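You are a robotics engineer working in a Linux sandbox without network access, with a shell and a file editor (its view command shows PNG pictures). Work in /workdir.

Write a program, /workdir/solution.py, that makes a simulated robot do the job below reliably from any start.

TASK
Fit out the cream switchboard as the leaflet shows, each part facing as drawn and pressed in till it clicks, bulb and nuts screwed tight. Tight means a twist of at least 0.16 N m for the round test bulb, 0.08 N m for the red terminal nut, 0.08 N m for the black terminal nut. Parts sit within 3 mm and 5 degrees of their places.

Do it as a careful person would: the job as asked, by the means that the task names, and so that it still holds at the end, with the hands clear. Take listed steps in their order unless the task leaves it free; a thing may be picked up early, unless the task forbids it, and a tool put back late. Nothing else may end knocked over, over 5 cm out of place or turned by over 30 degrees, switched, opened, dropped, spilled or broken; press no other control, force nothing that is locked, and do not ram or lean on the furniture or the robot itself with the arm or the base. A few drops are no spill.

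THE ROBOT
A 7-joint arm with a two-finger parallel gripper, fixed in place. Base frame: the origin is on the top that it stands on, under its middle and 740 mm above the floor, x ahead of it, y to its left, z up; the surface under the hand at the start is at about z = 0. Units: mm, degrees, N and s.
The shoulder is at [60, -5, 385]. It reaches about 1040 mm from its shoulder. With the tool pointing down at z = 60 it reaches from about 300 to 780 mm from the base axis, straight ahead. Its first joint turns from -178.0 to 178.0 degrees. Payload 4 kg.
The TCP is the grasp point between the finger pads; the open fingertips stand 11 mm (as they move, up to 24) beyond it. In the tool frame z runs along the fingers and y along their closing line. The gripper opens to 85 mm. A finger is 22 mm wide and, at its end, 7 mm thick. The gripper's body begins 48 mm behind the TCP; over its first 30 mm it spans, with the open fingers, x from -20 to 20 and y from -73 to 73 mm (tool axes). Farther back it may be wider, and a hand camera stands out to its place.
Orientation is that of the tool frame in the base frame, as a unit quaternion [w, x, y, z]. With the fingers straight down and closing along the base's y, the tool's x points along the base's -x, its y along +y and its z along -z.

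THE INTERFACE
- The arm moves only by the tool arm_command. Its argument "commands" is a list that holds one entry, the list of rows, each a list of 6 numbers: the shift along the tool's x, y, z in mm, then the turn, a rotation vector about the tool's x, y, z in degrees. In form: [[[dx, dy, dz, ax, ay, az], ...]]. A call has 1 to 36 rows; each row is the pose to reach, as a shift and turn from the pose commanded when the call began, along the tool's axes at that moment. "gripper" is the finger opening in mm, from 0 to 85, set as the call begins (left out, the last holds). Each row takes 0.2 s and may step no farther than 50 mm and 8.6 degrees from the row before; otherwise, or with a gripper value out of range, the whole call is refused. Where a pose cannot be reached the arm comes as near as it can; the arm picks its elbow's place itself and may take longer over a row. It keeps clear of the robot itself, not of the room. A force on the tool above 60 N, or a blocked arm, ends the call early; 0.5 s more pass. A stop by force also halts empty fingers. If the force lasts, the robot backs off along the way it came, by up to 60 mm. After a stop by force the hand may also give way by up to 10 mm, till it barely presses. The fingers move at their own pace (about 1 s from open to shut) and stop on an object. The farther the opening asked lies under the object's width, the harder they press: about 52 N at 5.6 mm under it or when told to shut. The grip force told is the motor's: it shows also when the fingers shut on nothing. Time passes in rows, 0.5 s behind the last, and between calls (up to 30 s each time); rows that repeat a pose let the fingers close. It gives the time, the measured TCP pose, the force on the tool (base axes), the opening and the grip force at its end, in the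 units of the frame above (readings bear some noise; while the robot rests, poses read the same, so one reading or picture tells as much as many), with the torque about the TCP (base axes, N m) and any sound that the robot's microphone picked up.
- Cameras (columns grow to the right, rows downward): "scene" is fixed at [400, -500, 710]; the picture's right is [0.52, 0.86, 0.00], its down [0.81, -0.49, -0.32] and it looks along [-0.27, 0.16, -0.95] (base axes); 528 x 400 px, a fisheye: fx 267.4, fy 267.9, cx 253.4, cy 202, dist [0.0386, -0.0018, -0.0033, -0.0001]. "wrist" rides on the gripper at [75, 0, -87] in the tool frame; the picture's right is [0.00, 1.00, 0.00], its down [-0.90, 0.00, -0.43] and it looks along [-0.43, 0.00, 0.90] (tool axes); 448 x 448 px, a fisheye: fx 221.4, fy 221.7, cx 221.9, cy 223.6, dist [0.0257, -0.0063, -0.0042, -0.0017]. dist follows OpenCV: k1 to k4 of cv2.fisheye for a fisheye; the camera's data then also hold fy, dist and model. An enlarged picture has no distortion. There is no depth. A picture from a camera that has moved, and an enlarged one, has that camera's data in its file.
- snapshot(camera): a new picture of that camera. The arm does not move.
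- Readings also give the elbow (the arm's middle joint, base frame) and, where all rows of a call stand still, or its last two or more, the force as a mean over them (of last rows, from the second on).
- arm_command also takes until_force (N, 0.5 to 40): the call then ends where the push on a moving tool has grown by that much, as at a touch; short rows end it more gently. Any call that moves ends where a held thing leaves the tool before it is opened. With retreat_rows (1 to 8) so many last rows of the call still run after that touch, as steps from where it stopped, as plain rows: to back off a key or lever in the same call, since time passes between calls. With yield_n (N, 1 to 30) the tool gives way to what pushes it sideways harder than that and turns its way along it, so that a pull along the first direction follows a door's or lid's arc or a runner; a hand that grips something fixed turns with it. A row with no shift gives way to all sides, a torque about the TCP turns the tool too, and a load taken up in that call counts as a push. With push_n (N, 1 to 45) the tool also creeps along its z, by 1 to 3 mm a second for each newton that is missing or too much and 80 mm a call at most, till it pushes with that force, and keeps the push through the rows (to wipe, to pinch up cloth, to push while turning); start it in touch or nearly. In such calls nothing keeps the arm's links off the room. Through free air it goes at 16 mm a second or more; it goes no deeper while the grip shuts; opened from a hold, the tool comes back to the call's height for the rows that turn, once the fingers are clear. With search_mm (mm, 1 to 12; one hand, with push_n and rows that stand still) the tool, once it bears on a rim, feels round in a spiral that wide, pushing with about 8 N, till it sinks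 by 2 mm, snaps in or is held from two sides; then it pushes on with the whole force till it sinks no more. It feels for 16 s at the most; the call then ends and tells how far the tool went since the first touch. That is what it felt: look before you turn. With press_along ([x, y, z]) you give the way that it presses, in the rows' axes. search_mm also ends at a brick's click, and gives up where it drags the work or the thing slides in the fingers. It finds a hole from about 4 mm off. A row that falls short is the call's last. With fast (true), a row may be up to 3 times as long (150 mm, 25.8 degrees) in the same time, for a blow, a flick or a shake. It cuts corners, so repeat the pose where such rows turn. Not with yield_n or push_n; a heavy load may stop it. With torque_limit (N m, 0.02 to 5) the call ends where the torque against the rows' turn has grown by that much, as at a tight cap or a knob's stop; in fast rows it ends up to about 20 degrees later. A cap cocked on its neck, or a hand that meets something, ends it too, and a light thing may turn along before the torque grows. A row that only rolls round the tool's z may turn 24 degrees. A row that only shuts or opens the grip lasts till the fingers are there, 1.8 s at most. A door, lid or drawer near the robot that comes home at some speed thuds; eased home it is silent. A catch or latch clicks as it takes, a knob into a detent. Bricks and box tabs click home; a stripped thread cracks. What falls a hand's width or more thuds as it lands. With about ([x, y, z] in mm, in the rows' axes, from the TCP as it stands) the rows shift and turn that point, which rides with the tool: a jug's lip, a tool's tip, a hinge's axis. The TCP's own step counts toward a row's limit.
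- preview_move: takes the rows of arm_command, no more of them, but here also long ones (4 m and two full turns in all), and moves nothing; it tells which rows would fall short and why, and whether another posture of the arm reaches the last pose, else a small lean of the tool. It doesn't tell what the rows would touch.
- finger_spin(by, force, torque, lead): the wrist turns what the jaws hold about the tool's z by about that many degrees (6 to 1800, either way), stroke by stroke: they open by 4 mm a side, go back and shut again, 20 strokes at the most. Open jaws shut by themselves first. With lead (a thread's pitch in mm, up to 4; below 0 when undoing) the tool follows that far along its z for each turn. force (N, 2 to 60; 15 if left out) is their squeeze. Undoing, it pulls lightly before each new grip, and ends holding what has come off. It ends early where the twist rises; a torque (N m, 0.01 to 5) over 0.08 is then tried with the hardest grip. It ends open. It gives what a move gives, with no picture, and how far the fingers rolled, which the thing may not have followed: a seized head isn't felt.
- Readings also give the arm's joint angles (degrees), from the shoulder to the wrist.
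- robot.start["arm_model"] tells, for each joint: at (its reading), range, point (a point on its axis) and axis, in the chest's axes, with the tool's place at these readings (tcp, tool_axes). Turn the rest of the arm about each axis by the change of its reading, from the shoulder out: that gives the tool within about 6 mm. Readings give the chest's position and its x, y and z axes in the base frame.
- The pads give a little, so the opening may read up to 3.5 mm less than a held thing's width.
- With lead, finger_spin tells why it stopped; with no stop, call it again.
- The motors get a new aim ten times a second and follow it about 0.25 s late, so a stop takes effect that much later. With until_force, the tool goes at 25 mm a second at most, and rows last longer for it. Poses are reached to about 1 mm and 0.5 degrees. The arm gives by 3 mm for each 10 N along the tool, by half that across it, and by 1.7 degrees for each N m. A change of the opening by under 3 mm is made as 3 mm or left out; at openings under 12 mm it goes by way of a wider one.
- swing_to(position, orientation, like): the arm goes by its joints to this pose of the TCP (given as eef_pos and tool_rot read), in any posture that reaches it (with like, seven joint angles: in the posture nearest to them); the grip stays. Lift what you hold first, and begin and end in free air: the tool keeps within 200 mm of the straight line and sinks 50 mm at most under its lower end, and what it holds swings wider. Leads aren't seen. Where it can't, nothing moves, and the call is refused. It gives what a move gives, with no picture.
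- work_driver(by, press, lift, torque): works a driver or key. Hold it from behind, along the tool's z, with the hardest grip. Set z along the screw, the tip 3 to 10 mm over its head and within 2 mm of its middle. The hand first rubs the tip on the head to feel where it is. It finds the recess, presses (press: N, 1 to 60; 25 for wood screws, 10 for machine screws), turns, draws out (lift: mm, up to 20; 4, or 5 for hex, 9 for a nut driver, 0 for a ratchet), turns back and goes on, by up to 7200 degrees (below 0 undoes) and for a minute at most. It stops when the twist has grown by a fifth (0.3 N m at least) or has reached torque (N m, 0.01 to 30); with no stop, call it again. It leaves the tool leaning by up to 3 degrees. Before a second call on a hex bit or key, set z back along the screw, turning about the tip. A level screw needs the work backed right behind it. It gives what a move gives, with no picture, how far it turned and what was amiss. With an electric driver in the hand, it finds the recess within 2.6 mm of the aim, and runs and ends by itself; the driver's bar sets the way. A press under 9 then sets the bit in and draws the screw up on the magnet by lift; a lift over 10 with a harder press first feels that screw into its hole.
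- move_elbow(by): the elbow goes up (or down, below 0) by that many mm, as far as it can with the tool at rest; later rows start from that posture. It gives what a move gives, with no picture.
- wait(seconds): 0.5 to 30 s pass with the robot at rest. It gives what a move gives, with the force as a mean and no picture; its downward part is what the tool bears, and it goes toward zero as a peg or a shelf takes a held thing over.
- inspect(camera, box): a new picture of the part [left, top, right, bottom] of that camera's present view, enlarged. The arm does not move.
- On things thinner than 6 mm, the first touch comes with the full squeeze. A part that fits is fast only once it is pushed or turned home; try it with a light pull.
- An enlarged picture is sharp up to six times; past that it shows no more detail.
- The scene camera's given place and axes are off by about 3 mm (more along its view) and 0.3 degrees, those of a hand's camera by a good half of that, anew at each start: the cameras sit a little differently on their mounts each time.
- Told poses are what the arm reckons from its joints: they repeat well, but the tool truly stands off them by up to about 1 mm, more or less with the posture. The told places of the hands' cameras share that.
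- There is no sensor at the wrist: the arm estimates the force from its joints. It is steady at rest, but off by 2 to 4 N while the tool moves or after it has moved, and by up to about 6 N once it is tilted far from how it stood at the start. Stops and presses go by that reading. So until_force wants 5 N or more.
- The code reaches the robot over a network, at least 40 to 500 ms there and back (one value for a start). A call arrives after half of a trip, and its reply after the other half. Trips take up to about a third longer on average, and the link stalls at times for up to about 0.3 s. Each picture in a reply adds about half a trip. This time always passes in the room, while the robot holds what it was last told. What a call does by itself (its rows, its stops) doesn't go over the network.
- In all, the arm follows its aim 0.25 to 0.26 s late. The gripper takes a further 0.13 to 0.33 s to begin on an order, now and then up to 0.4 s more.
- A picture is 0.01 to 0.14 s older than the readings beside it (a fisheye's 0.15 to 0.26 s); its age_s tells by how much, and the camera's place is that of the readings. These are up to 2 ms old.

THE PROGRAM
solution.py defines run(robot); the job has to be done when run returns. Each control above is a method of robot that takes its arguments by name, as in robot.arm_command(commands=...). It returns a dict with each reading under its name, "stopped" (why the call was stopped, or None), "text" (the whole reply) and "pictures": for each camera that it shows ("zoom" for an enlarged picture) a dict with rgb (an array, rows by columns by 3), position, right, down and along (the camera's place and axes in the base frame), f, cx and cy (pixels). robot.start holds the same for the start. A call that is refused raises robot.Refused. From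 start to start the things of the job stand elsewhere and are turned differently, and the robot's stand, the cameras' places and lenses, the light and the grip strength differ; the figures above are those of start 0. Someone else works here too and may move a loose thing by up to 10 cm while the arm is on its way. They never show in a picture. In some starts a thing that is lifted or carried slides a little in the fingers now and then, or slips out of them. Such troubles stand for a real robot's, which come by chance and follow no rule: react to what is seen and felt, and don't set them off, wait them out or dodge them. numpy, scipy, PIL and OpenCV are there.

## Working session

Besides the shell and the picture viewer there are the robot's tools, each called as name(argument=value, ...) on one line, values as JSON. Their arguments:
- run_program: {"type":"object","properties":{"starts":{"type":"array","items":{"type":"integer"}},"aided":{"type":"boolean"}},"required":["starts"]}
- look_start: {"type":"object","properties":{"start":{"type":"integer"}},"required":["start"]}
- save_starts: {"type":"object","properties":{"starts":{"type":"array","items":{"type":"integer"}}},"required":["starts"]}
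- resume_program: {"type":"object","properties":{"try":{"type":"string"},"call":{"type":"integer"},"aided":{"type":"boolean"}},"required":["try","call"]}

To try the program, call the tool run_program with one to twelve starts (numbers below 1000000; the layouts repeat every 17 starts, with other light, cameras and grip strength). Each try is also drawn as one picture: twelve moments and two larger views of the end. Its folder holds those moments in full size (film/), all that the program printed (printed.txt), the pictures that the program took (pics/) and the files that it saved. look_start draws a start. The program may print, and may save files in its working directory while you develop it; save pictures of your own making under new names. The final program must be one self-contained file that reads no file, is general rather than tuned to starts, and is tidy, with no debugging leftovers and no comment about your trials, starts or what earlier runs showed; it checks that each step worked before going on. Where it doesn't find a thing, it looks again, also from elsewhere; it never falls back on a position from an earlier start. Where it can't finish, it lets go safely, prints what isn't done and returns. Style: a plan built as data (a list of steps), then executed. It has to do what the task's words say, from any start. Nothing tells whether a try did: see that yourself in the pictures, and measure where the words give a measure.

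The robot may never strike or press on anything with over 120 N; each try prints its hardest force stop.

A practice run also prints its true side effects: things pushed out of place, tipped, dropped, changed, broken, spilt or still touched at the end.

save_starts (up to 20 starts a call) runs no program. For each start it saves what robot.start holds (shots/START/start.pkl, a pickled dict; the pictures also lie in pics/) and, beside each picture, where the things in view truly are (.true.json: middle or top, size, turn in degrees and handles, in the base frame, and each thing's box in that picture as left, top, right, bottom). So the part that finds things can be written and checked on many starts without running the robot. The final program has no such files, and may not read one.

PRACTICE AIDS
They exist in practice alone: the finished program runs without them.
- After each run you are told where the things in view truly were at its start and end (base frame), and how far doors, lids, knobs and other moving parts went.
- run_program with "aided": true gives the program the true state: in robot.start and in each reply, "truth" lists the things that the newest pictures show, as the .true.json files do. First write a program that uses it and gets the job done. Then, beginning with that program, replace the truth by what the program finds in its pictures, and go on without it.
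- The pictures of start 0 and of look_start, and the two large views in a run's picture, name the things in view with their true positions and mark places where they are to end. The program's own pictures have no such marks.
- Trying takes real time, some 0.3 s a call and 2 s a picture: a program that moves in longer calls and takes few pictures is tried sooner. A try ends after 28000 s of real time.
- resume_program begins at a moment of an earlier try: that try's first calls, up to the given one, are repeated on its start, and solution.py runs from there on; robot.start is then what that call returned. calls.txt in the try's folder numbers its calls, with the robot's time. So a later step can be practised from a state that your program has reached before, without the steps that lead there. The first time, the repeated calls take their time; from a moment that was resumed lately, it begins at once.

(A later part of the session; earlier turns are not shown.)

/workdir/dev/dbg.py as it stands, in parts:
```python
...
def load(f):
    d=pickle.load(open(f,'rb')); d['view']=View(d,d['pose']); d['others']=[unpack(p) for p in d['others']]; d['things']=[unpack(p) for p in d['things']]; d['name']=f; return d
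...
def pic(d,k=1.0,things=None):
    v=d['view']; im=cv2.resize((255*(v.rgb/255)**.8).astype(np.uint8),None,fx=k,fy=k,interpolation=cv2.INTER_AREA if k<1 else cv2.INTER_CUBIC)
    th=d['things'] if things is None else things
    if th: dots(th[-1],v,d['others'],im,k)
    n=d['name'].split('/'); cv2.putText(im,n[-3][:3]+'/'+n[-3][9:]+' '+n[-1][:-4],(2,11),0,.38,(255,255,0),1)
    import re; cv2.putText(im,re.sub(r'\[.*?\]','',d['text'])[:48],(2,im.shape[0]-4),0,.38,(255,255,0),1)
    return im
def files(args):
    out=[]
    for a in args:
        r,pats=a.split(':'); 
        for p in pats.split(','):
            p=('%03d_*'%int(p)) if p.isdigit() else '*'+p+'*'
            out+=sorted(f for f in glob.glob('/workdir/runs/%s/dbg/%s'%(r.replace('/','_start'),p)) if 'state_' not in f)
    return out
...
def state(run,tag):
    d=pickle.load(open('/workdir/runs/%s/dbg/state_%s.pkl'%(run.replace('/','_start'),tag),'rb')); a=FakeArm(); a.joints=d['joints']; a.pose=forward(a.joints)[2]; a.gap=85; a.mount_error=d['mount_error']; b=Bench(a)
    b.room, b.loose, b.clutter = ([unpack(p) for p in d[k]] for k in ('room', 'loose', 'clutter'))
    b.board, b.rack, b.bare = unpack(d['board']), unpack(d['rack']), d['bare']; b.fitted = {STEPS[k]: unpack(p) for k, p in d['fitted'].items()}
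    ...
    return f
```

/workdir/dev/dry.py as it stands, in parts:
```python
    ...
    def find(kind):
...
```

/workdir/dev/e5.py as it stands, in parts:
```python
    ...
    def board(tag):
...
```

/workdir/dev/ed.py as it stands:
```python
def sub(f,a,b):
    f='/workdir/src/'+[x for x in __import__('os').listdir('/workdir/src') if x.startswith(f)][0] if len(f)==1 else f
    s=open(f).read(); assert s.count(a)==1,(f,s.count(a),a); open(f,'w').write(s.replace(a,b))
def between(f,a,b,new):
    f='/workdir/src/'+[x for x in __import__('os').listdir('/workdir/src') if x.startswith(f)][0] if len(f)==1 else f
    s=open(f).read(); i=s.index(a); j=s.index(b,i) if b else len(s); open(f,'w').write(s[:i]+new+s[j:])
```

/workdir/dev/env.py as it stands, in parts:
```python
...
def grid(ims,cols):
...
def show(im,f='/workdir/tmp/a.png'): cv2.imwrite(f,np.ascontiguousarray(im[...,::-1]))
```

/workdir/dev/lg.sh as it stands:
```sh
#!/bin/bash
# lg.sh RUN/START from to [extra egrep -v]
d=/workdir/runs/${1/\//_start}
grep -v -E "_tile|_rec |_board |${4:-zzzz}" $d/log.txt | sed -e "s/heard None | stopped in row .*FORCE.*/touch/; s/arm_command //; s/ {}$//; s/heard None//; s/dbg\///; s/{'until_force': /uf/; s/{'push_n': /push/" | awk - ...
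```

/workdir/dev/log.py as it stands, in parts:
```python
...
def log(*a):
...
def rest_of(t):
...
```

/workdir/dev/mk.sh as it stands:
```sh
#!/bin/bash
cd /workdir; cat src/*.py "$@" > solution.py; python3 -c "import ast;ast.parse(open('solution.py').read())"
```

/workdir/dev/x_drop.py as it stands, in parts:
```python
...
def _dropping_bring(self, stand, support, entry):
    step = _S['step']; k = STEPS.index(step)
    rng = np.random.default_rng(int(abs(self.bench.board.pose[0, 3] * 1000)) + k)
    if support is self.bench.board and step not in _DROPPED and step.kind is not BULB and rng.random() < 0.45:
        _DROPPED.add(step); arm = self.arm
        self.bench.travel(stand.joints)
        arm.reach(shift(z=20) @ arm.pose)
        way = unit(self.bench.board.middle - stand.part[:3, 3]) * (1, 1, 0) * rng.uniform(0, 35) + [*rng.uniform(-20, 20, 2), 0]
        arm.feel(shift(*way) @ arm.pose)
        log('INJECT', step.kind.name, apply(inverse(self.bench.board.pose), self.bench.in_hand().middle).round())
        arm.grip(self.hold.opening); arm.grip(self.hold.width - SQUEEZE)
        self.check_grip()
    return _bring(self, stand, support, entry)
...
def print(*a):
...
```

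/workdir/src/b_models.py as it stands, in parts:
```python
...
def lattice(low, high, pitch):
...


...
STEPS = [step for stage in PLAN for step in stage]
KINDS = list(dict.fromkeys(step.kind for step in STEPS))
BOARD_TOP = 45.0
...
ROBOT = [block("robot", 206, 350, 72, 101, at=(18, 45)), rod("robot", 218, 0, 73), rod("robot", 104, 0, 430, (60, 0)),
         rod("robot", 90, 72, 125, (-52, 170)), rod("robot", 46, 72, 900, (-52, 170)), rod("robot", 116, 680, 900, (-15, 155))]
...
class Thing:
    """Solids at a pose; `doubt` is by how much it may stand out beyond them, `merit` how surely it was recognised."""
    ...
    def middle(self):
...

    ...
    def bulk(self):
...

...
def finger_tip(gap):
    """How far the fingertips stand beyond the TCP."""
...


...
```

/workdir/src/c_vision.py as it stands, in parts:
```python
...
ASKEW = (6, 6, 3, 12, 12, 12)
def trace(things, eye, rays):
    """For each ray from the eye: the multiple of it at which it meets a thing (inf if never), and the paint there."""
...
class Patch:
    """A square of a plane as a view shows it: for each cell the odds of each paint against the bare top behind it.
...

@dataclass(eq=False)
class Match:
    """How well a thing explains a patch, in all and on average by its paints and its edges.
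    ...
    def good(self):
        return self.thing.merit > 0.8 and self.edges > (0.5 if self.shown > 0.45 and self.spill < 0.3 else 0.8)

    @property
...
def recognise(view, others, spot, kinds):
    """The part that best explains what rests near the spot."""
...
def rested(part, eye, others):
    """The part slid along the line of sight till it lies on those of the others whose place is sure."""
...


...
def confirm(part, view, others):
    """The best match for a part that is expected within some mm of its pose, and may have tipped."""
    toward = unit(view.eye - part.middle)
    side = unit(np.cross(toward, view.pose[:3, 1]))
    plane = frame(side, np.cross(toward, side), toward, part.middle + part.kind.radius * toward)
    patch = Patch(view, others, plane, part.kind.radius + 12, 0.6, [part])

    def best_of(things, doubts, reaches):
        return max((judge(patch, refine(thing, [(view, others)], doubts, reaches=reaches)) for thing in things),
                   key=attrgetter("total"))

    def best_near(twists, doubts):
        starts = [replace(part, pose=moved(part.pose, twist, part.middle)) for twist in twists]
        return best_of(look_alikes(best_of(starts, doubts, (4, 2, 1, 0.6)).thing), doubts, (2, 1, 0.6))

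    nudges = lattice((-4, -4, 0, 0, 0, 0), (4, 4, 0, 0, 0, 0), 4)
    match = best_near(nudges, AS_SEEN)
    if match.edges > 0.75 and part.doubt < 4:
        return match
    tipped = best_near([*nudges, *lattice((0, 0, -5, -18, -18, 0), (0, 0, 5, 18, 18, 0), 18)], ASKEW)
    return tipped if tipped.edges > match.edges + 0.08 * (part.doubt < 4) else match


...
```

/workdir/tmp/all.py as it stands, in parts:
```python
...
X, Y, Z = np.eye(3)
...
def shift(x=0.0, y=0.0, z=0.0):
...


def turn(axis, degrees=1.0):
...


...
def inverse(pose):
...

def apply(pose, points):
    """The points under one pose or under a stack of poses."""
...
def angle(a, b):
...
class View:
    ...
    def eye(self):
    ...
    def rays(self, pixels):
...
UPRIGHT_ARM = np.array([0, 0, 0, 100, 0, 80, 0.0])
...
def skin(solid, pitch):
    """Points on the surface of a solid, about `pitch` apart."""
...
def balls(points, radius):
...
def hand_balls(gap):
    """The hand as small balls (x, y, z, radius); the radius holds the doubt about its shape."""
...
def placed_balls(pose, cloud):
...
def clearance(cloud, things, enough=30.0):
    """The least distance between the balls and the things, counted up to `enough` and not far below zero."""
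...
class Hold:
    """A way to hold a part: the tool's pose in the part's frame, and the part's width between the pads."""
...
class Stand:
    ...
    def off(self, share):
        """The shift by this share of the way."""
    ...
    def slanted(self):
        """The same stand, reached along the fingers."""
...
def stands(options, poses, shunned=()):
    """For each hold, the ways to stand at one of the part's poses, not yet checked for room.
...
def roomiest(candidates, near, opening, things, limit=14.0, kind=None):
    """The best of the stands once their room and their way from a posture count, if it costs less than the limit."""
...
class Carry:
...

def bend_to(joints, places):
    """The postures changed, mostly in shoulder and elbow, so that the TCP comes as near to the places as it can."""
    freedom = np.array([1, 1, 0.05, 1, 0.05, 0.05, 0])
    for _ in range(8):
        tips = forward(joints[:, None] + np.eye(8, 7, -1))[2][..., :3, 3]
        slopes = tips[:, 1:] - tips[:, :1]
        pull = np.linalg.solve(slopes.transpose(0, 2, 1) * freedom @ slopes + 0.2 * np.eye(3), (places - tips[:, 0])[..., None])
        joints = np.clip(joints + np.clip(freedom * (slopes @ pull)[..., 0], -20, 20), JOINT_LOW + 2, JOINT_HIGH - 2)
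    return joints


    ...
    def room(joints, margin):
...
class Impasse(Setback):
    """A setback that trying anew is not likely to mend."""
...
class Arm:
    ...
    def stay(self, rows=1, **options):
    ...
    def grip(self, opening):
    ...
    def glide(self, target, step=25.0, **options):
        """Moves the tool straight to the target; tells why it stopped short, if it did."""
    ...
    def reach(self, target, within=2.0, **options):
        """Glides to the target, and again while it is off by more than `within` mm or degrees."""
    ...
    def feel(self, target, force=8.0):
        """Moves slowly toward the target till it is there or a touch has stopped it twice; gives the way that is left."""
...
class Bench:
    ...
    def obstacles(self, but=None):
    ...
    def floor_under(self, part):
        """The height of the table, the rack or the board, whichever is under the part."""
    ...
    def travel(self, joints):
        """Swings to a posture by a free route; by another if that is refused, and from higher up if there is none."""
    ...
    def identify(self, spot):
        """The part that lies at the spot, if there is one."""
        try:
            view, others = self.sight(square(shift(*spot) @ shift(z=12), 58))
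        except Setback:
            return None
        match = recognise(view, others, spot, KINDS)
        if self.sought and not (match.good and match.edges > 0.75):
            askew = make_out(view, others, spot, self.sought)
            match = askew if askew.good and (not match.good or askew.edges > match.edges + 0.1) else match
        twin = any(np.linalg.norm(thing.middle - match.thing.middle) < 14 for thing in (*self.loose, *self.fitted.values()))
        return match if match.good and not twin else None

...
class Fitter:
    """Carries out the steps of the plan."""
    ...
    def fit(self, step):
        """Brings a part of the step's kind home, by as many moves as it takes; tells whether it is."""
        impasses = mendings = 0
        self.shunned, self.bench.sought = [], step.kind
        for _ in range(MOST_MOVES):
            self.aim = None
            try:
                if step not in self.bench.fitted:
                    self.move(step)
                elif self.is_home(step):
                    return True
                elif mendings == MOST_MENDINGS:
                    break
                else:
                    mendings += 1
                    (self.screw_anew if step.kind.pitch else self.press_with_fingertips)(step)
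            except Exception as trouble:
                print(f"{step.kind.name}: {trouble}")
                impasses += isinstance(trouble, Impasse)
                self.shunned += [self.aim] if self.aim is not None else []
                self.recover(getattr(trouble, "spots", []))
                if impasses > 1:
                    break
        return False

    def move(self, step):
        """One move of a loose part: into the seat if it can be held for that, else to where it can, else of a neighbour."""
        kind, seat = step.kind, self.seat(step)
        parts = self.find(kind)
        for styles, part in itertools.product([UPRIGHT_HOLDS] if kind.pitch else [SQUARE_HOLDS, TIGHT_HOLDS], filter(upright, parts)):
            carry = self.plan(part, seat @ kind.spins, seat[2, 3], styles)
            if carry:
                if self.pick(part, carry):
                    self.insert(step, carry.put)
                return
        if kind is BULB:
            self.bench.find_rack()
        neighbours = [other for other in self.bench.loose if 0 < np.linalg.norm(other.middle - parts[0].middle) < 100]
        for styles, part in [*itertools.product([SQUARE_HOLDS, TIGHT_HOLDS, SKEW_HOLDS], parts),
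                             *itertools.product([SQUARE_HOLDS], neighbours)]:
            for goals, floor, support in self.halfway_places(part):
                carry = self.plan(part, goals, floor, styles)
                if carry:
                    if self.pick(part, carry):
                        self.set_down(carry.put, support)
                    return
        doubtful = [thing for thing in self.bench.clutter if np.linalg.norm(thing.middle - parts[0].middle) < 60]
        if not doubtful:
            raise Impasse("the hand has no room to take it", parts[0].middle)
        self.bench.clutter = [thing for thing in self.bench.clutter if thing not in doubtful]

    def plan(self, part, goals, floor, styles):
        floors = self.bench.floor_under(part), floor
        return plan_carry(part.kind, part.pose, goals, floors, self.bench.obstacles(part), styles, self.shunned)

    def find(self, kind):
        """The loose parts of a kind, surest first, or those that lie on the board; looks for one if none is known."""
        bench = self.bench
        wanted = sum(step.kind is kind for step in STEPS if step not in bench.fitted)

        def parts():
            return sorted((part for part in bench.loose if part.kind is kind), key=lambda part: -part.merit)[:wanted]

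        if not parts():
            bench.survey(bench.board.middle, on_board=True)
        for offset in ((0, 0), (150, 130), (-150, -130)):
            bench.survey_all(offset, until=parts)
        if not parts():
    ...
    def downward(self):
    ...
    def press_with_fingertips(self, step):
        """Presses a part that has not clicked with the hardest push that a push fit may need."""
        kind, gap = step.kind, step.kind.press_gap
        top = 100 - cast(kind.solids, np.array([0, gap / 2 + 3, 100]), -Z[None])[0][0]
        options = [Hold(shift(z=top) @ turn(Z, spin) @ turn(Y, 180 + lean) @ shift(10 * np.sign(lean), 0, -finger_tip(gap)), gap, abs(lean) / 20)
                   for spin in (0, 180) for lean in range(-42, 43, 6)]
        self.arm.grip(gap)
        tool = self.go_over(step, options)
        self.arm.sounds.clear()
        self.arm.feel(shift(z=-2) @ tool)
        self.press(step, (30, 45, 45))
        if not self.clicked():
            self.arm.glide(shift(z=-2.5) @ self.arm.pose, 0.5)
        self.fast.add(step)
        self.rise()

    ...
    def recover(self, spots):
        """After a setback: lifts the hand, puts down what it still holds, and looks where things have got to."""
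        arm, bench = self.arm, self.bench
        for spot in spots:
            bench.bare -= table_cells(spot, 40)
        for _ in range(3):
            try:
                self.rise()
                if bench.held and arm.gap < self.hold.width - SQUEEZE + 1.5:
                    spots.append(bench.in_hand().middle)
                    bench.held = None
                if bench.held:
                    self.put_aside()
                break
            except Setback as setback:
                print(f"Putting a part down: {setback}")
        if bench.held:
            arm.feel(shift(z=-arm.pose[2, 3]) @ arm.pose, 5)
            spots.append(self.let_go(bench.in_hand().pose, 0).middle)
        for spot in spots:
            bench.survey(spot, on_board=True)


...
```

```bash
cd /workdir/dev && export OMP_NUM_THREADS=1 OPENBLAS_NUM_THREADS=1; cat > t24.py <<'E'
from dbg import *
# blob overlay for given tile dumps
ims=[]
for fn in files(sys.argv[1:]):
    d=load(fn); v=d['view']; ray=v.rays(np.array(v.size)/2.); c=v.eye+ray*(45-v.eye[2])/ray[2]
    p=Patch(v,d['others'],shift(*c),130,2.0); odds=np.delete(p.odds,[0],0).max(0); odd=(cv2.GaussianBlur(np.maximum(odds,0),(0,0),1.5)>0.45)&p.open
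    th=cv2.distanceTransform(np.pad(odd.astype(np.uint8),1),cv2.DIST_L2,5)[1:-1,1:-1]*2
    im=p.rgb.copy(); im[~p.open]*=0.4; im[odd]=im[odd]*0.5+(120,0,120); im[th>=5]=(255,255,0)
    ims.append(cv2.resize(im.clip(0,255).astype(np.uint8),None,fx=2.3,fy=2.3,interpolation=cv2.INTER_NEAREST))
show(grid(ims,4))
E
grep _tile ../runs/035_start9/log.txt | awk '$1>=255' | head -4 | cut -c1-60;  grep _tile ../runs/035_start10/log.txt | awk '$1>=3554' | head -4| cut -c1-60; grep _tile ../runs/035_start1/log.txt | awk '$1>=389' | head -4| cut -c1-60
```

```text
   264 #196 dbg/078_tile 
   264 #196 dbg/079_tile 
   264 #196 dbg/080_tile 
   264 #196 dbg/081_tile 
  3563 #2304 dbg/756_tile 
  3563 #2304 dbg/757_tile 
  3563 #2304 dbg/758_tile 
  3563 #2304 dbg/759_tile 
   399 #266 dbg/107_tile 
   399 #266 dbg/108_tile 
   399 #266 dbg/109_tile 
   399 #266 dbg/110_tile 
```

```bash
cd /workdir/dev && export OMP_NUM_THREADS=1 OPENBLAS_NUM_THREADS=1; python3 t24.py 035/9:78,79,80,81 035/10:756,757,758,759 035/1:107,108,109,110
```

```text
(no output)
```

View /workdir/tmp/a.png

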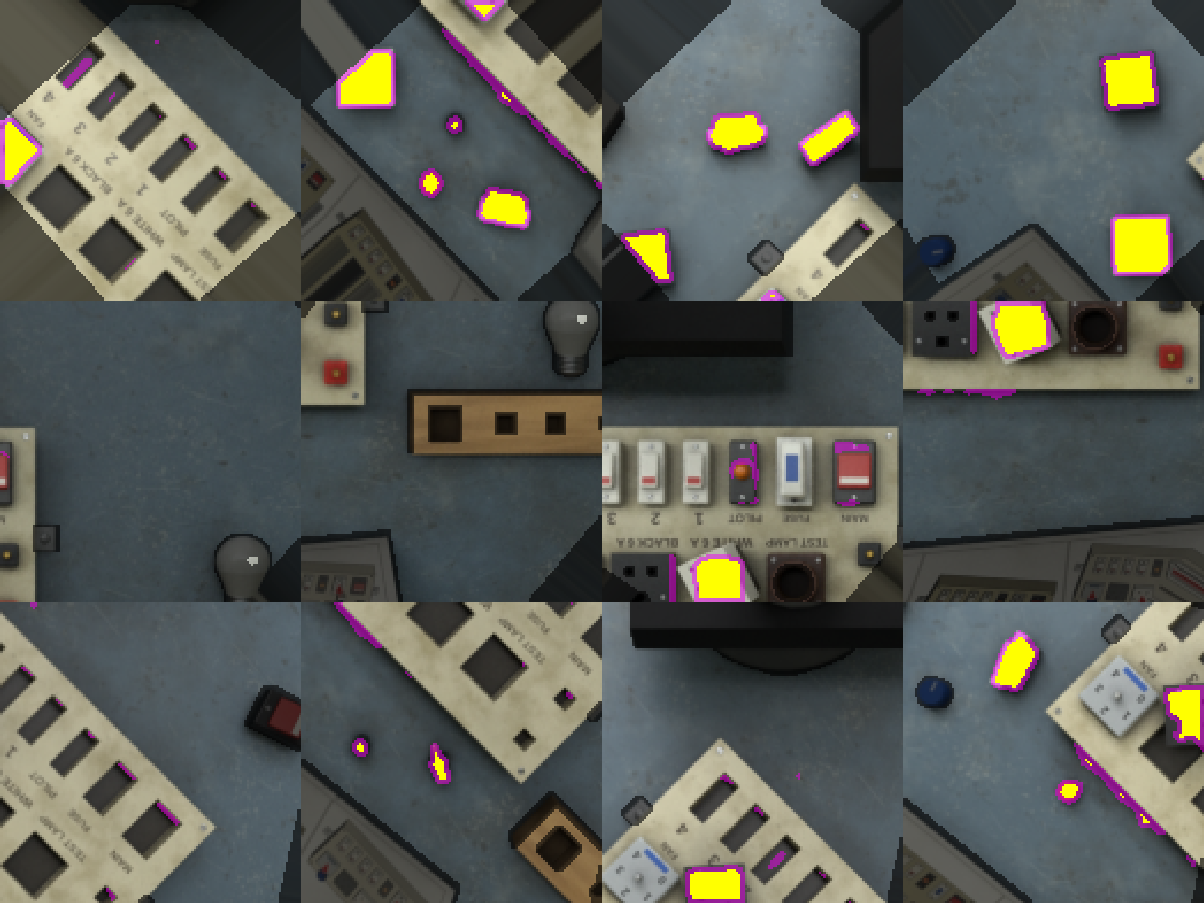

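```bash
cd /workdir/dev && export OMP_NUM_THREADS=1 OPENBLAS_NUM_THREADS=1; ls ../runs/035_start10/film; python3 - <<'E'
from dbg import *
ims=[pic(load(f),1.3,[]) for f in files(['035/10:757,758,759'])]
show(grid(ims,3))
E
./lg.sh 035/10 3545 3560
```

```text
00_0s.png
01_93s.png
02_236s.png
03_454s.png
04_766s.png
05_1174s.png
06_1781s.png
07_2313s.png
08_2846s.png
09_3322s.png
10_4082s.png
11_4957s.png
 3549 #2291 travel to [285. 284. 146.] [ 52. 33. 0. 122. -0. 26. -51.]
 3551 #2293 INJECT black nut [-121. 19. 144.]
 3554 #2295 !! black nut: it has slipped in the fingers
 3556 #2296 survey [288. 271. 204.]
```

View /workdir/runs/035_start10/film.png

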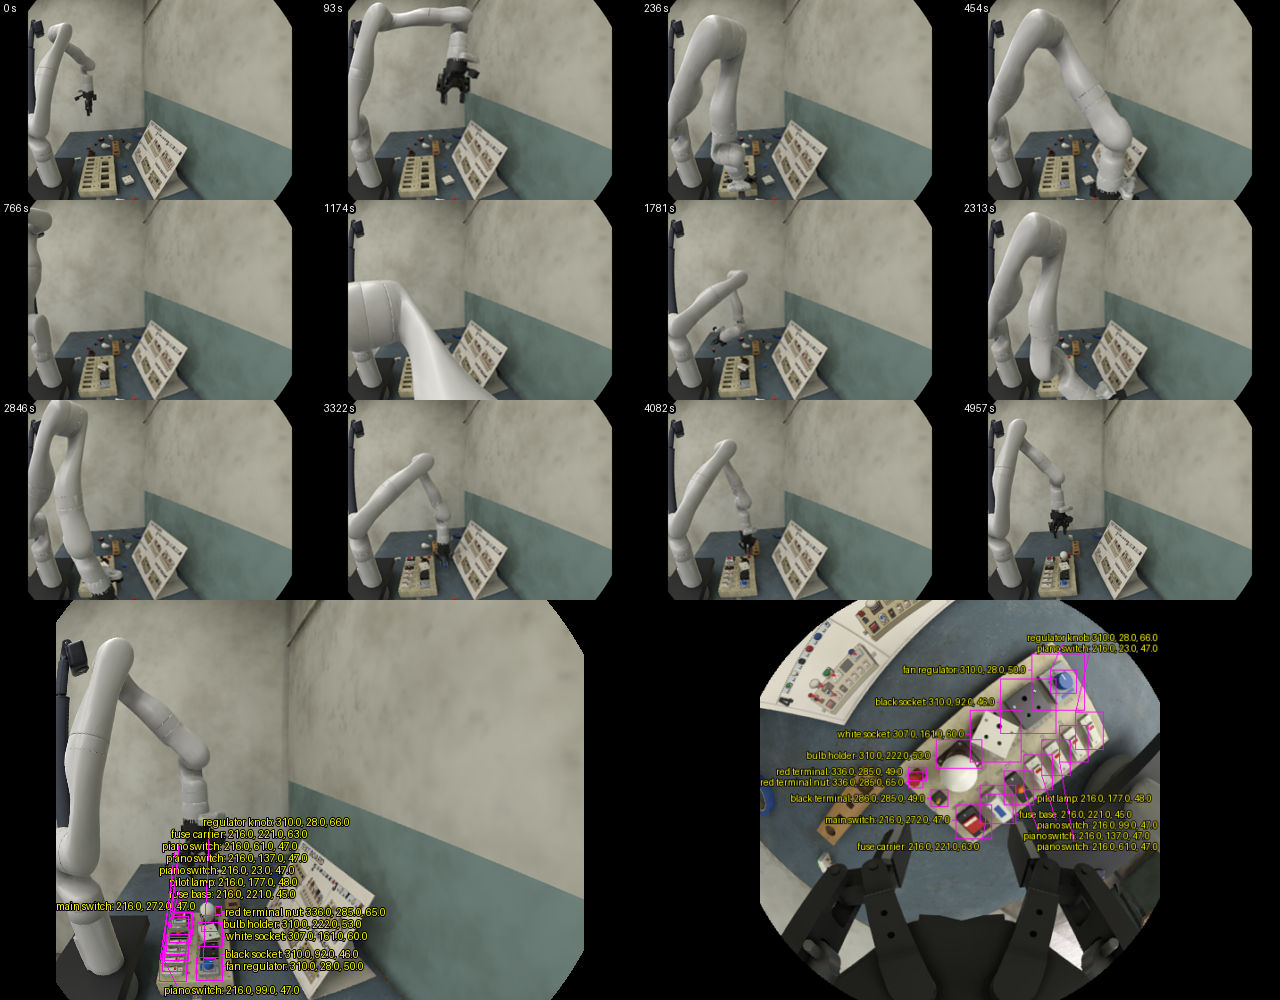

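```bash
cd /workdir/dev && export OMP_NUM_THREADS=1 OPENBLAS_NUM_THREADS=1; python3 - <<'E'
from ed import *
sub('f','''            match = askew if askew.good and (not match.good or askew.edges > match.edges + 0.1) else match
''','''            if askew.good and askew.spill < 0.15 and (not match.good or askew.edges > match.edges + 0.1):
                match = askew
''')
E
f(){ echo "--- $1"; grep -E "_rec |_askew|_confirm|!!|INJECT|=====" ../runs/035_start$1/log.txt | awk -v a=$2 '$1>=a' | sed -n '/INJECT/,$p' | sed 's/dbg\///' | tr -s ' ' | grep -E "INJECT|!!|====|(rec|askew|confirm\S*) $4" | cut -c1-150 | head -$3; }
f 2 907 6 piano; f 11 1982 6 "regulator k"; f 3 4016 7 "fuse c"; f 2 1730 6 "regulator k"; f 14 2324 8 piano
```

```text
--- 2
 1020 #668 INJECT piano switch [117. -37. 126.]
 1023 #670 !! piano switch: it has slipped in the fingers
 1035 #681 179_askew piano switch r5 [ 432.9 -140.2 25.7] p-0.85 e0.29 s1.00 x0.00 BAD up [-0.15 -0.98 0.17]
 1035 #682 181_askew piano switch r3 [99.5 18.2 25.9] p0.00 e0.73 s0.00 x0.12 BAD up [-0.76 -0.61 -0.24]
 1035 #684 184_askew piano switch r1 [180.5 -75.6 23.1] p0.00 e0.85 s0.00 x0.00 ok up [ 0.03 0.61 -0.79]
 1035 #684 !! piano switch: the hand has no room to take it
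--- 11
 2018 #1353 INJECT regulator knob [ 96. 42. 145.]
 2020 #1355 !! regulator knob: it has slipped in the fingers
 2029 #1365 282_rec regulator knob r0 [ 187.1 -255.4 54. ] p0.88 e0.87 s1.00 x0.04 ok
 2029 #1366 284_askew regulator knob r4 [ 300.5 -305.8 13.4] p-0.81 e0.41 s1.00 x0.00 BAD up [-0.17 0.98 -0.12]
 2029 #1368 287_askew regulator knob r2 [ 272.9 -246.8 13.2] p0.12 e0.39 s0.32 x0.26 BAD up [0.76 0.64 0.1 ]
 2029 #1369 289_askew regulator knob r3 [ 233.9 -285.5 13.2] p0.07 e0.33 s0.32 x0.24 BAD up [-0.99 -0. 0.14]
--- 3
 4094 #2538 INJECT fuse carrier [-43. -64. 143.]
 4097 #2540 !! fuse carrier: it has slipped in the fingers
 4107 #2550 896_rec fuse carrier r2 [207.7 340.5 55. ] p0.62 e0.92 s1.00 x0.06 ok
 4107 #2550 !! fuse carrier: the hand has no room to take it
 4138 #2559 901_rec fuse carrier r2 [205.9 336.8 55. ] p0.48 e0.92 s1.00 x0.05 ok
 4138 #2560 903_askew fuse carrier r0 [221.5 277.8 74.4] p-0.09 e0.68 s1.00 x0.03 BAD up [0.25 0.22 0.94]
 4138 #2561 905_askew fuse carrier r2 [360.5 222.8 20.3] p0.37 e0.46 s0.23 x0.17 BAD up [-0.75 0.64 0.17]
--- 2
 1775 #1075 INJECT regulator knob [ 96. 53. 145.]
 1777 #1077 !! regulator knob: it has slipped in the fingers
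 1787 #1089 348_rec regulator knob r2 [ 294.3 -146.5 57.2] p0.90 e0.83 s1.00 x0.04 ok
 1787 #1090 350_askew regulator knob r5 [ 441.2 -143. 13.3] p-0.82 e0.55 s1.00 x0.00 BAD up [-0.17 -0.98 -0.11]
 1787 #1092 353_askew regulator knob r2 [ 376.9 -141.2 13.2] p0.08 e0.57 s0.37 x0.35 BAD up [0.93 0.34 0.1 ]
 1787 #1093 355_askew regulator knob r2 [ 343.3 -175.2 13.2] p-0.02 e0.53 s0.39 x0.24 BAD up [0.93 0.34 0.14]
--- 14
 2324 #1589 INJECT piano switch [ 32. -65. 126.]
 2327 #1591 !! piano switch: it has slipped in the fingers
 2335 #1601 838_askew piano switch r2 [99. -1.6 24.7] p0.00 e0.65 s0.00 x0.02 BAD up [0.73 0.67 0.16]
 2335 #1602 840_askew piano switch r1 [360.8 66.9 23.3] p0.60 e0.42 s0.07 x0.13 BAD up [-0.05 0.64 -0.77]
 2358 #1610 841_confirm_piano_switch piano switch r2 [ 201.1 -230.2 11.7] p0.82 e0.95 s1.00 x0.00 ok d [-0.3 0.9 0.2] [0.3 0.8 0.7]
 2405 #1639 844_confirm_piano_switch piano switch r0 [ 99.6 -360.9 15.8] p0.81 e0.92 s1.00 x0.00 ok d [-0.4 -0.9 0.2] [-0.3 -0.2 0.6]
 2434 #1658 !! piano switch: something is in the way to its place
 2460 #1677 852_askew piano switch r1 [362.2 44.5 23.2] p0.56 e0.43 s0.13 x0.21 BAD up [ 0.01 0.64 -0.76]
```

```bash
cd /workdir/dev && export OMP_NUM_THREADS=1 OPENBLAS_NUM_THREADS=1; a=$(grep _tile ../runs/035_start2/log.txt | awk '$1>=1023' | head -4 | sed 's/.*dbg\/0*//; s/_tile.*//' | paste -sd,); b=$(grep _tile ../runs/035_start14/log.txt | awk '$1>=2327' | head -4 | sed 's/.*dbg\/0*//; s/_tile.*//' | paste -sd,);c=$(grep _tile ../runs/035_start11/log.txt | awk '$1>=2020' | head -4 | sed 's/.*dbg\/0*//; s/_tile.*//' | paste -sd,); echo $a $b $c; python3 t24.py 035/2:$a 035/14:$b 035/11:$c
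```

```text
173,174,175,176 833,834,835,836 278,279,280,281
```

View /workdir/tmp/a.png

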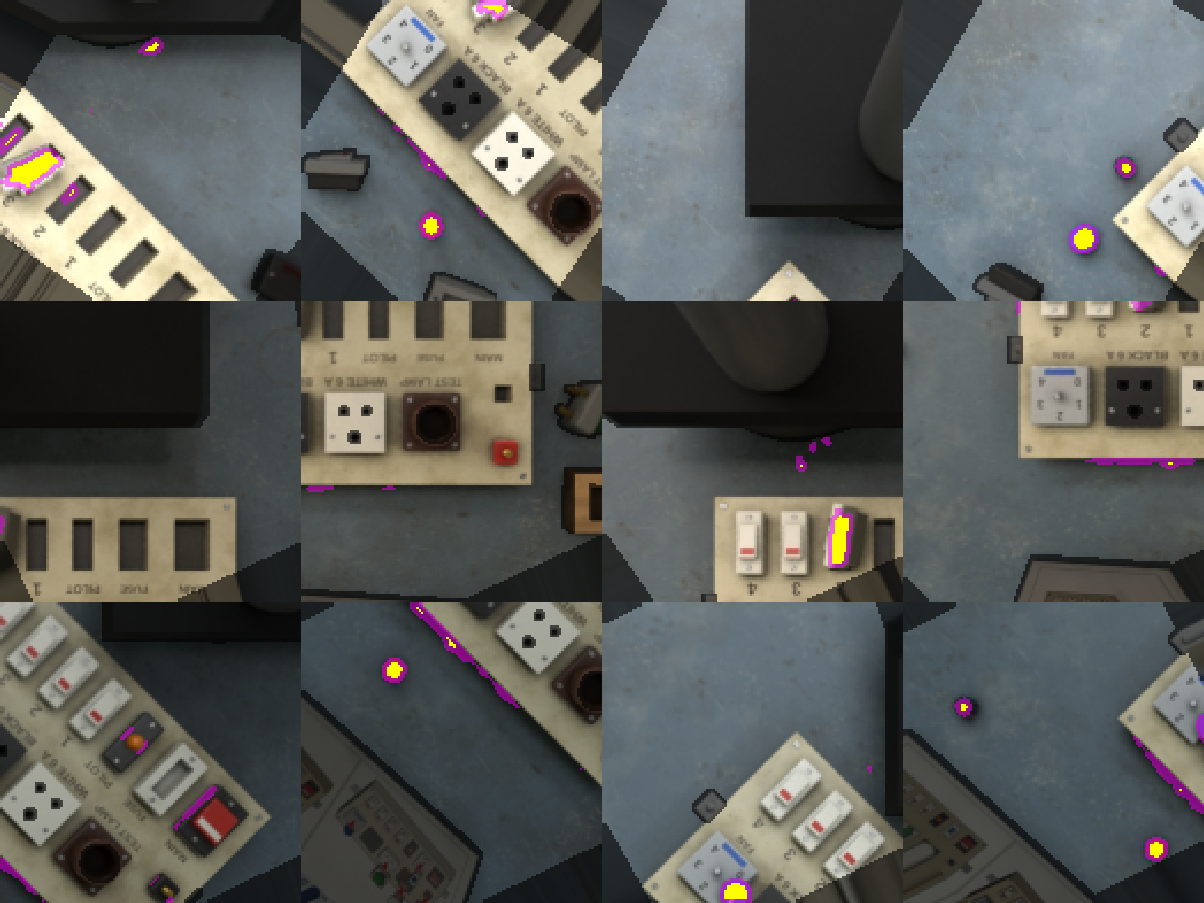

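```bash
cd /workdir/dev && export OMP_NUM_THREADS=1 OPENBLAS_NUM_THREADS=1; python3 - <<'E'
from ed import *
sub('c','''        return self.thing.merit > 0.8 and self.edges > (0.5 if self.shown > 0.45 and self.spill < 0.3 else 0.8)
''','''        plain = self.shown > 0.45 and self.spill < 0.3
        return self.thing.merit > 0.8 and self.shown > 0.15 and self.edges > (0.5 if plain else 0.8)
''')
sub('c','''    tipped = best_near([*nudges, *lattice((0, 0, -5, -18, -18, 0), (0, 0, 5, 18, 18, 0), 18)], ASKEW)
''','''    tips = [np.array([0, 0, z, *tilt, 0]) for z in (-10, -4, 4) for tilt in lattice((-18, -18), (18, 18), 18)]
    tipped = best_near([*nudges, *tips], ASKEW)
''')
sub('f','''        match = recognise(view, others, spot, KINDS)
''','''        match = recognise(view, others, spot, KINDS)
        if spot[2] > BOARD_TOP - 1:
            match.thing = replace(rested(match.thing, view.eye, others), doubt=4.0)
''')
sub('d','''@dataclass
class Stand:''','''def fingertip_holds(gap, leans):
    """The ways to bear with the fingertips, this far apart, on a level place at the origin."""
    return [Hold(turn(Z, spin) @ turn(Y, 180 + lean) @ shift(10 * np.sign(lean), 0, -finger_tip(gap)), gap, abs(lean) / 20)
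            for spin in (0, 180) for lean in leans]


@dataclass
class Stand:''')
sub('d','''def bend_to(joints, places):''','''def plan_drag(part, near, things):
    """A stand with the shut fingertips on top of a part, and the level shift by which that draws it into the open."""
    cloud = balls(apply(part.pose, np.concatenate([skin(solid, 8) for solid in part.bulk()])), 0)
    ways = [apply(turn(Z, bearing), 45 * X) for bearing in range(0, 360, 20)]
    rooms = np.array([[clearance(cloud + [*share * way, 0], things[1:], 60) for share in (0, 0.25, 0.5, 1)] for way in ways])
    gains = np.where(rooms[:, 1:].min(1) > rooms[:, 0] - 1, rooms[:, 3] - rooms[:, 0], 0)
    above = part.middle + 200 * Z
    top = above - Z * trace([part], above, -Z[None])[0][0]
    options = fingertip_holds(0, range(-66, 67, 11))
    choices = [replace(stand, cost=stand.cost + hold.cost) for hold, found in
               zip(options, stands(options, np.array([shift(*top) @ turn(Z, yaw) for yaw in range(0, 180, 15)]))) for stand in found]
    stand = roomiest(choices + [stand.slanted() for stand in choices], near, 0, things)
    for k in np.argsort(-gains) if stand else []:
        hands = [placed_balls(shift(*share * ways[k]) @ stand.tool, hand_balls(0)) for share in (0.3, 0.6, 1)]
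        if gains[k] > 5 and clearance(np.concatenate(hands), things) > 1:
            return stand, shift(*ways[k])
    return None


def bend_to(joints, places):''')
E
cat > t25.py <<'E'
from dbg import *
np.set_printoptions(suppress=True,linewidth=200)
for a in sys.argv[1:]:
    run,tag,spot=a.split(':'); spot=tuple(map(float,spot.split(',')))
    f=state(run,tag); b=f.bench; b.room[1]=Thing(ROBOT,np.eye(4))
    part=min(b.loose,key=lambda t:np.linalg.norm(t.middle[:2]-spot)); t0=time.process_time()
    r=plan_drag(part,UPRIGHT_ARM,b.obstacles(part))
    print(run,part.kind.name,part.middle.round(),part.pose[2,:3].round(1), r and (round(r[0].cost,1),round(angle(r[0].tool[:3,2],-Z)),r[0].tool[:3,2].round(2),np.round(r[0].way),r[1][:3,3].round()),'%.1fs'%(time.process_time()-t0))
E
python3 t25.py 034/8:18:480,0 035/2:18:400,371 035/1:18:197,-26 035/7:18:31,212 ; grep "no room" ../runs/034_start8/log.txt | head -2;  grep "knob" ../runs/034_start8/log.txt | grep -E "_rec" | tail -2 | cut -c1-130
```

```text
034/8 regulator knob [ 443. -227.    9.] [ 0. -0.  1.] None 1.1s
035/2 regulator knob [400. 371.   9.] [-0.  0.  1.] None 0.1s
035/1 piano switch [195. -26.  12.] [ 1. -0.  0.] (np.float64(4.0), 44, array([-0.18, -0.67, -0.72]), array([ 0.,  0., 60.]), array([-8., 44.,  0.])) 0.2s
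035/7 piano switch [ 30. 212.  12.] [ 1.  0. -0.] None 0.4s
  2475 #1336 !! regulator knob: the hand has no room to take it
  2507 #1352 !! regulator knob: the hand has no room to take it
  3375 #1602 dbg/450_rec regulator knob r0 [ 443.3 -227.     8.9] p0.89 e0.84 s0.51 x0.00 ok
  3413 #1615 dbg/459_rec regulator knob r0 [ 443.3 -227.1    8.9] p0.89 e0.85 s0.51 x0.00 ok
```

```bash
cd /workdir/dev && export OMP_NUM_THREADS=1 OPENBLAS_NUM_THREADS=1; python3 t10.py 035/2 18 400,371 | cut -c1-140;  python3 t10.py 035/7 18 30,212 | cut -c1-140; python3 - <<'E'
from dbg import *
for r,s in (('035/2',(400,371)),('034/8',(443,-227))):
    f=state(r,'18'); b=f.bench
    print(r, apply(inverse(b.room[3].pose),[*s,9]).round(), b.room[3].doubt, apply(inverse(b.rack.pose),[*s,9]).round(), apply(inverse(b.board.pose),[*s,9]).round(), [(c.middle.round().tolist(),c.half.round().tolist()) for c in b.clutter if np.linalg.norm(c.middle[:2]-s)<150])
E
```

```text
035/2 regulator knob [400. 371.   9.] 1.0 [[-0.41, 0.91, -0.0], [-0.91, -0.41, -0.0], [-0.01, 0.0, 1.0]]
tight 876 806
   10.0 table 3.7 1.0 24 12 [-0.1, -0.2, -1.0] [-0.9, 0.4, -0.0] 0.0 0.0
   10.0 table 3.7 1.0 24 12 [-0.2, -0.1, -1.0] [-0.5, 0.9, 0.0] 0.0 0.0
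   10.0 table 3.7 0.1 24 12 [-0.1, -0.2, -1.0] [0.9, -0.4, 0.0] 0.0 0.0
   10.0 table 3.7 0.1 24 12 [-0.2, -0.1, -1.0] [0.5, -0.9, -0.0] 0.0 0.0
   10 table 3.3 0.7 24 6 [-0.0, -0.1, -1.0] [-0.9, 0.4, -0.0] 0.0 0.0
   10 table 3.3 0.7 24 6 [-0.1, -0.0, -1.0] [-0.5, 0.9, 0.0] 0.0 0.0
skew 462 410
   6.7 table 4.7 0.1 25 10 [-0.1, -0.1, -1.0] [0.7, 0.7, -0.2] 0.3 0.3
   6.7 table 4.7 0.1 25 10 [-0.1, -0.1, -1.0] [-0.7, -0.7, 0.2] 0.3 0.3
   6.6 table 4.7 0.1 25 10 [-0.0, -0.2, -1.0] [0.1, 1.0, -0.2] 0.3 0.3
   6.6 table 4.7 0.1 25 10 [-0.0, -0.2, -1.0] [-0.1, -1.0, 0.2] 0.3 0.3
   6.6 table 4.7 0.1 25 10 [-0.2, 0.1, -1.0] [0.9, -0.4, -0.2] 0.3 0.3
   6.6 table 4.7 0.1 25 10 [-0.2, 0.1, -1.0] [-0.9, 0.4, 0.2] 0.3 0.3
035/7 piano switch [ 30. 212.  12.] 2.0 [[-0.0, -0.81, -0.59], [-0.0, 0.59, -0.81], [1.0, 0.0, -0.0]]
tight 416 194
   2.2 table 3.1 2.1 54 66 [-0.5, -0.7, -0.4] [-0.8, 0.6, 0.0] inf inf
   2.0 robot 2.5 1.8 54 60 [-0.5, -0.7, -0.5] [-0.8, 0.6, 0.0] inf inf
   0.0 robot 2.2 1.8 54 60 [-0.5, -0.7, -0.5] [-0.8, 0.6, 0.0] inf inf
   -0.7 test bulb 3.8 1.9 54 60 [-0.5, -0.7, -0.5] [-0.8, 0.6, 0.0] inf inf
   -1.0 test bulb 4.5 1.9 54 60 [-0.5, -0.7, -0.5] [-0.8, 0.6, 0.0] inf inf
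   -1.7 table 2.3 2.1 54 66 [-0.5, -0.7, -0.4] [-0.8, 0.6, 0.0] inf inf
skew 200 106
   -0.9 table 4.7 2.4 55 66 [-0.4, -0.8, -0.4] [-0.9, 0.5, -0.1] inf inf
   -0.9 table 4.7 1.9 55 66 [-0.7, -0.6, -0.4] [-0.7, 0.7, 0.1] inf inf
   -1.1 table 4.2 2.4 55 66 [-0.4, -0.8, -0.4] [-0.9, 0.5, -0.1] inf inf
   -1.1 table 4.2 1.9 55 66 [-0.7, -0.6, -0.4] [-0.7, 0.7, 0.1] inf inf
   -1.1 robot 6.0 3.2 32 66 [0.6, -0.7, -0.4] [-0.7, -0.7, 0.1] inf inf
   -1.4 table 7.7 2.8 33 67 [0.5, -0.8, -0.4] [-0.8, -0.6, 0.1] inf inf
035/2 [-265. -493.    9.] 3.0 [ -30. -363.    9.] [-345. -249.    9.] []
034/8 [-95. -12.   9.] 6.0 [314.  91.   9.] [ -2. 204.   9.] []
```

```bash
cd /workdir/dev && W=150 ./lg.sh 035/2 1777 2400 "askew|travel|survey|goal shift|touch" | head -40
```

```text
 1777 #1077 !! regulator knob: it has slipped in the fingers
 1787 #1095 plan regulator knob 48 none 0.1s
 1787 #1095 plan regulator knob 72 none 0.1s
 1787 #1095 plan regulator knob 48 none 0.5s
 1787 #1095 plan regulator knob 60 none 0.6s
 1787 #1095 plan regulator knob 60 none 0.1s
 1787 #1095 plan regulator knob 60 none 0.2s
 1787 #1095 plan regulator knob 48 none 0.1s
 1787 #1095 plan regulator knob 72 none 0.1s
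 1787 #1095 plan regulator knob 48 none 1.1s
 1787 #1095 plan regulator knob 60 none 1.1s
 1787 #1095 plan regulator knob 60 none 0.1s
 1787 #1095 plan regulator knob 60 none 0.2s
 1787 #1095 plan regulator knob 48 none 0.1s
 1787 #1095 plan regulator knob 72 none 0.1s
 1787 #1095 plan regulator knob 48 none 1.0s
 1787 #1095 plan regulator knob 60 none 1.1s
 1787 #1095 plan regulator knob 60 none 0.1s
 1787 #1095 plan regulator knob 60 none 0.1s
 1787 #1095 !! regulator knob: the hand has no room to take it
 1828 #1112 plan regulator knob 48 none 0.1s
 1828 #1112 plan regulator knob 72 none 0.1s
 1828 #1112 plan regulator knob 49 none 0.6s
 1828 #1112 plan regulator knob 60 none 0.7s
 1828 #1112 plan regulator knob 60 none 0.1s
 1828 #1112 plan regulator knob 60 none 0.1s
 1828 #1112 plan regulator knob 48 none 0.1s
 1828 #1112 plan regulator knob 72 none 0.1s
 1828 #1112 plan regulator knob 49 none 1.1s
 1828 #1112 plan regulator knob 60 none 1.2s
 1828 #1112 plan regulator knob 60 none 0.1s
 1828 #1112 plan regulator knob 60 none 0.2s
 1828 #1112 plan regulator knob 48 none 0.1s
 1828 #1112 plan regulator knob 72 none 0.1s
 1828 #1112 plan regulator knob 49 none 1.2s
 1828 #1112 plan regulator knob 60 none 1.3s
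 1828 #1112 plan regulator knob 60 none 0.2s
 1828 #1112 plan regulator knob 60 none 0.2s
 1828 #1112 !! regulator knob: the hand has no room to take it
 1873 #1128 ===== 14 fuse carrier
```

```bash
cd /workdir/dev && export OMP_NUM_THREADS=1 OPENBLAS_NUM_THREADS=1; python3 - <<'E'
from ed import *
sub('g','''        doubtful = [thing for thing in self.bench.clutter if np.linalg.norm(thing.middle - parts[0].middle) < 60]
        if not doubtful:
            raise Impasse("the hand has no room to take it", parts[0].middle)
        self.bench.clutter = [thing for thing in self.bench.clutter if thing not in doubtful]
''','''        doubtful = [thing for thing in self.bench.clutter if np.linalg.norm(thing.middle - parts[0].middle) < 60]
        self.bench.clutter = [thing for thing in self.bench.clutter if thing not in doubtful]
        if not doubtful:
            self.drag(parts[0])

    def drag(self, part):
        """Draws a part that the fingers cannot get round into the open, and looks where it has got to."""
        arm, bench = self.arm, self.bench
        stand, way = plan_drag(part, arm.joints, bench.obstacles(part))
        if not stand:
            raise Impasse("the hand has no room to take it", part.middle)
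        arm.grip(0)
        bench.travel(stand.joints)
        arm.reach(stand.off(1) @ stand.tool)
        self.way_back = stand.off(1)
        arm.feel(shift(z=3) @ stand.tool)
        arm.stay(4, push_n=9, press_along=self.downward())
        arm.glide(way @ arm.pose, 3, push_n=9, press_along=self.downward())
        bench.loose.remove(part)
        self.recover([part.middle])
''')
sub('d','''            return stand, shift(*ways[k])
    return None
''','''            return stand, shift(*ways[k])
    return None, None
''')
sub('g','''        options = [Hold(shift(z=top) @ turn(Z, spin) @ turn(Y, 180 + lean) @ shift(10 * np.sign(lean), 0, -finger_tip(gap)), gap, abs(lean) / 20)
                   for spin in (0, 180) for lean in range(-42, 43, 6)]
''','''        options = [replace(hold, tool=shift(z=top) @ hold.tool) for hold in fingertip_holds(gap, range(-42, 43, 6))]
''')
sub('g','''    except Setback as setback:
        print(f"Stopped: {setback}")''','''    except Exception as trouble:
        print(f"Stopped: {trouble}")''')
E
cat >> x_drop.py <<'E'
_move = Fitter.move
_DRAGGED = set()
def _dragging_move(self, step):
    k = STEPS.index(step); rng = np.random.default_rng(int(abs(self.bench.board.pose[1, 3] * 1000)) + k)
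    if step not in _DRAGGED and rng.random() < 0.25:
        _DRAGGED.add(step); part = self.find(step.kind)[0]
        stand, way = plan_drag(part, self.arm.joints, self.bench.obstacles(part))
        if stand and self.bench.floor_under(part) < 1:
            before = part.middle; self.drag(part)
            now = min((p for p in self.bench.loose if p.kind is step.kind), key=lambda p: np.linalg.norm(p.middle - before), default=None)
            log('DRAG', step.kind.name, 'r%d' % rest_of(part), 'tilt %d' % angle(stand.tool[:3, 2], -Z), way[:3, 3].round(), now and ((now.middle - before).round(), rest_of(now)))
            return
    return _move(self, step)
Fitter.move = _dragging_move
E
sed -i 's/rng.random() < 0.45/rng.random() < 0.35/' x_drop.py; sed -i 's/r and (round/r[0] and (round/' t25.py; python3 t25.py 035/1:18:197,-26; cat dry.py | head -40; cd ..; dev/mk.sh dev/log.py dev/x_drop.py
```

```text
035/1 piano switch [195. -26.  12.] [ 1. -0.  0.] (np.float64(4.0), 44, array([-0.18, -0.67, -0.72]), array([ 0.,  0., 60.]), array([-8., 44.,  0.])) 0.2s
# offline dry run of the planner: dry.py RUN/START [tag]
from dbg import *
np.set_printoptions(suppress=True)
STAT=[]
def refresh(b):
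    b.room[1]=Thing(ROBOT,np.eye(4))
    b.room[2]=Thing(WALLS,b.board.pose)
def dry(f,verbose=True):
    b=f.bench; a=f.arm; tl=lambda T: round(angle(T[:3,2],-Z)); out=[]
    b.find_rack=lambda:None
    def go(joints,cloud,what):
        t0=time.process_time(); r=next(routes(a.joints,joints,cloud,b.obstacles(),ALL_LEVELS),None); dt=time.process_time()-t0
        if r is None: pickle.dump((a.joints,joints,cloud,[(t.kind.name if t.kind else [(s.paint, s.points, s.bevel) for s in t.solids], t.pose, t.doubt, t.merit) for t in b.obstacles()]),open('/workdir/tmp/noroute_%s_%d.pkl'%(sys.argv[1].replace('/','_'),len(out)),'wb')); a.joints=joints; return '%s nNone %.1fs'%(what,dt)
        ch=np.vstack([a.joints,r]); L=np.abs(np.diff(ch,axis=0)).max(1).sum(); P=apply(inverse(b.board.pose),forward(np.concatenate([np.linspace(p,q,5) for p,q in zip(ch,ch[1:])]))[2][:,:3,3])
        if what=='carry': STAT.append((P[:,2].max(),P[:,0].max(),P[:,1].min(),np.linalg.norm(np.diff(P,axis=0),axis=1).sum(),L))
        a.joints=joints; return '%s n%d %d° z%d %.1fs'%(what,len(r),L,P[:,2].max(),dt)
    def pick(part,carry):
        s=('SLANT ' if carry.pick.way[0] else '')+go(carry.pick.joints,hand_balls(carry.hold.opening),'to'); b.lift_off(part); b.held=replace(part,pose=inverse(carry.hold.tool)); f.hold=carry.hold
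        s+=' | '+go(carry.put.joints,np.concatenate([hand_balls(round(carry.hold.width)),balls(b.held.corners,3)]),'carry')
        out.append('   %s at %s: w%.0f hold %.1f pick %.1f (%d) put %.1f (%d) %s'%(part.kind.name,part.middle.round()[:2],carry.hold.width,carry.hold.cost,carry.pick.cost,tl(carry.pick.tool),carry.put.cost,tl(carry.put.tool),s)); return True
    def set_down(stand,support): b.loose.append(replace(b.held,pose=stand.part,doubt=2.0)); b.held=None; out[-1]+=' -> %s r%d'%(stand.part[:2,3].round(),int(np.argmax([(apply(b.loose[-1].kind.spins,r[2,:3])@stand.part[2,:3]).max() for r in b.loose[-1].kind.rests])))
    def insert(step,stand): b.fitted[step]=replace(b.held,pose=stand.part,doubt=0.); b.held=None; out[-1]+=' -> seat'
    f.pick,f.set_down,f.insert=pick,set_down,insert
    def find(kind):
        p=[q for q in b.loose if q.kind is kind]
        if not p: raise LookupError('none')
        return p
    f.find=find
    moves=0; fails=[]
    for step in STEPS:
        if step in b.fitted: continue
        for k in range(5):
            t0=time.process_time()
            try: f.move(step)
            except (Setback,LookupError) as e: out.append('   FAIL %s %s'%(step.kind.name,e)); fails.append(step.kind.name); break
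            finally:
                out[-1]+=' (%.0fs)'%(time.process_time()-t0)
                if verbose or 'nNone' in out[-1] or 'SLANT' in out[-1] or 'FAIL' in out[-1]: print(out[-1],flush=True)
            moves+=1
            if step in b.fitted: break
```

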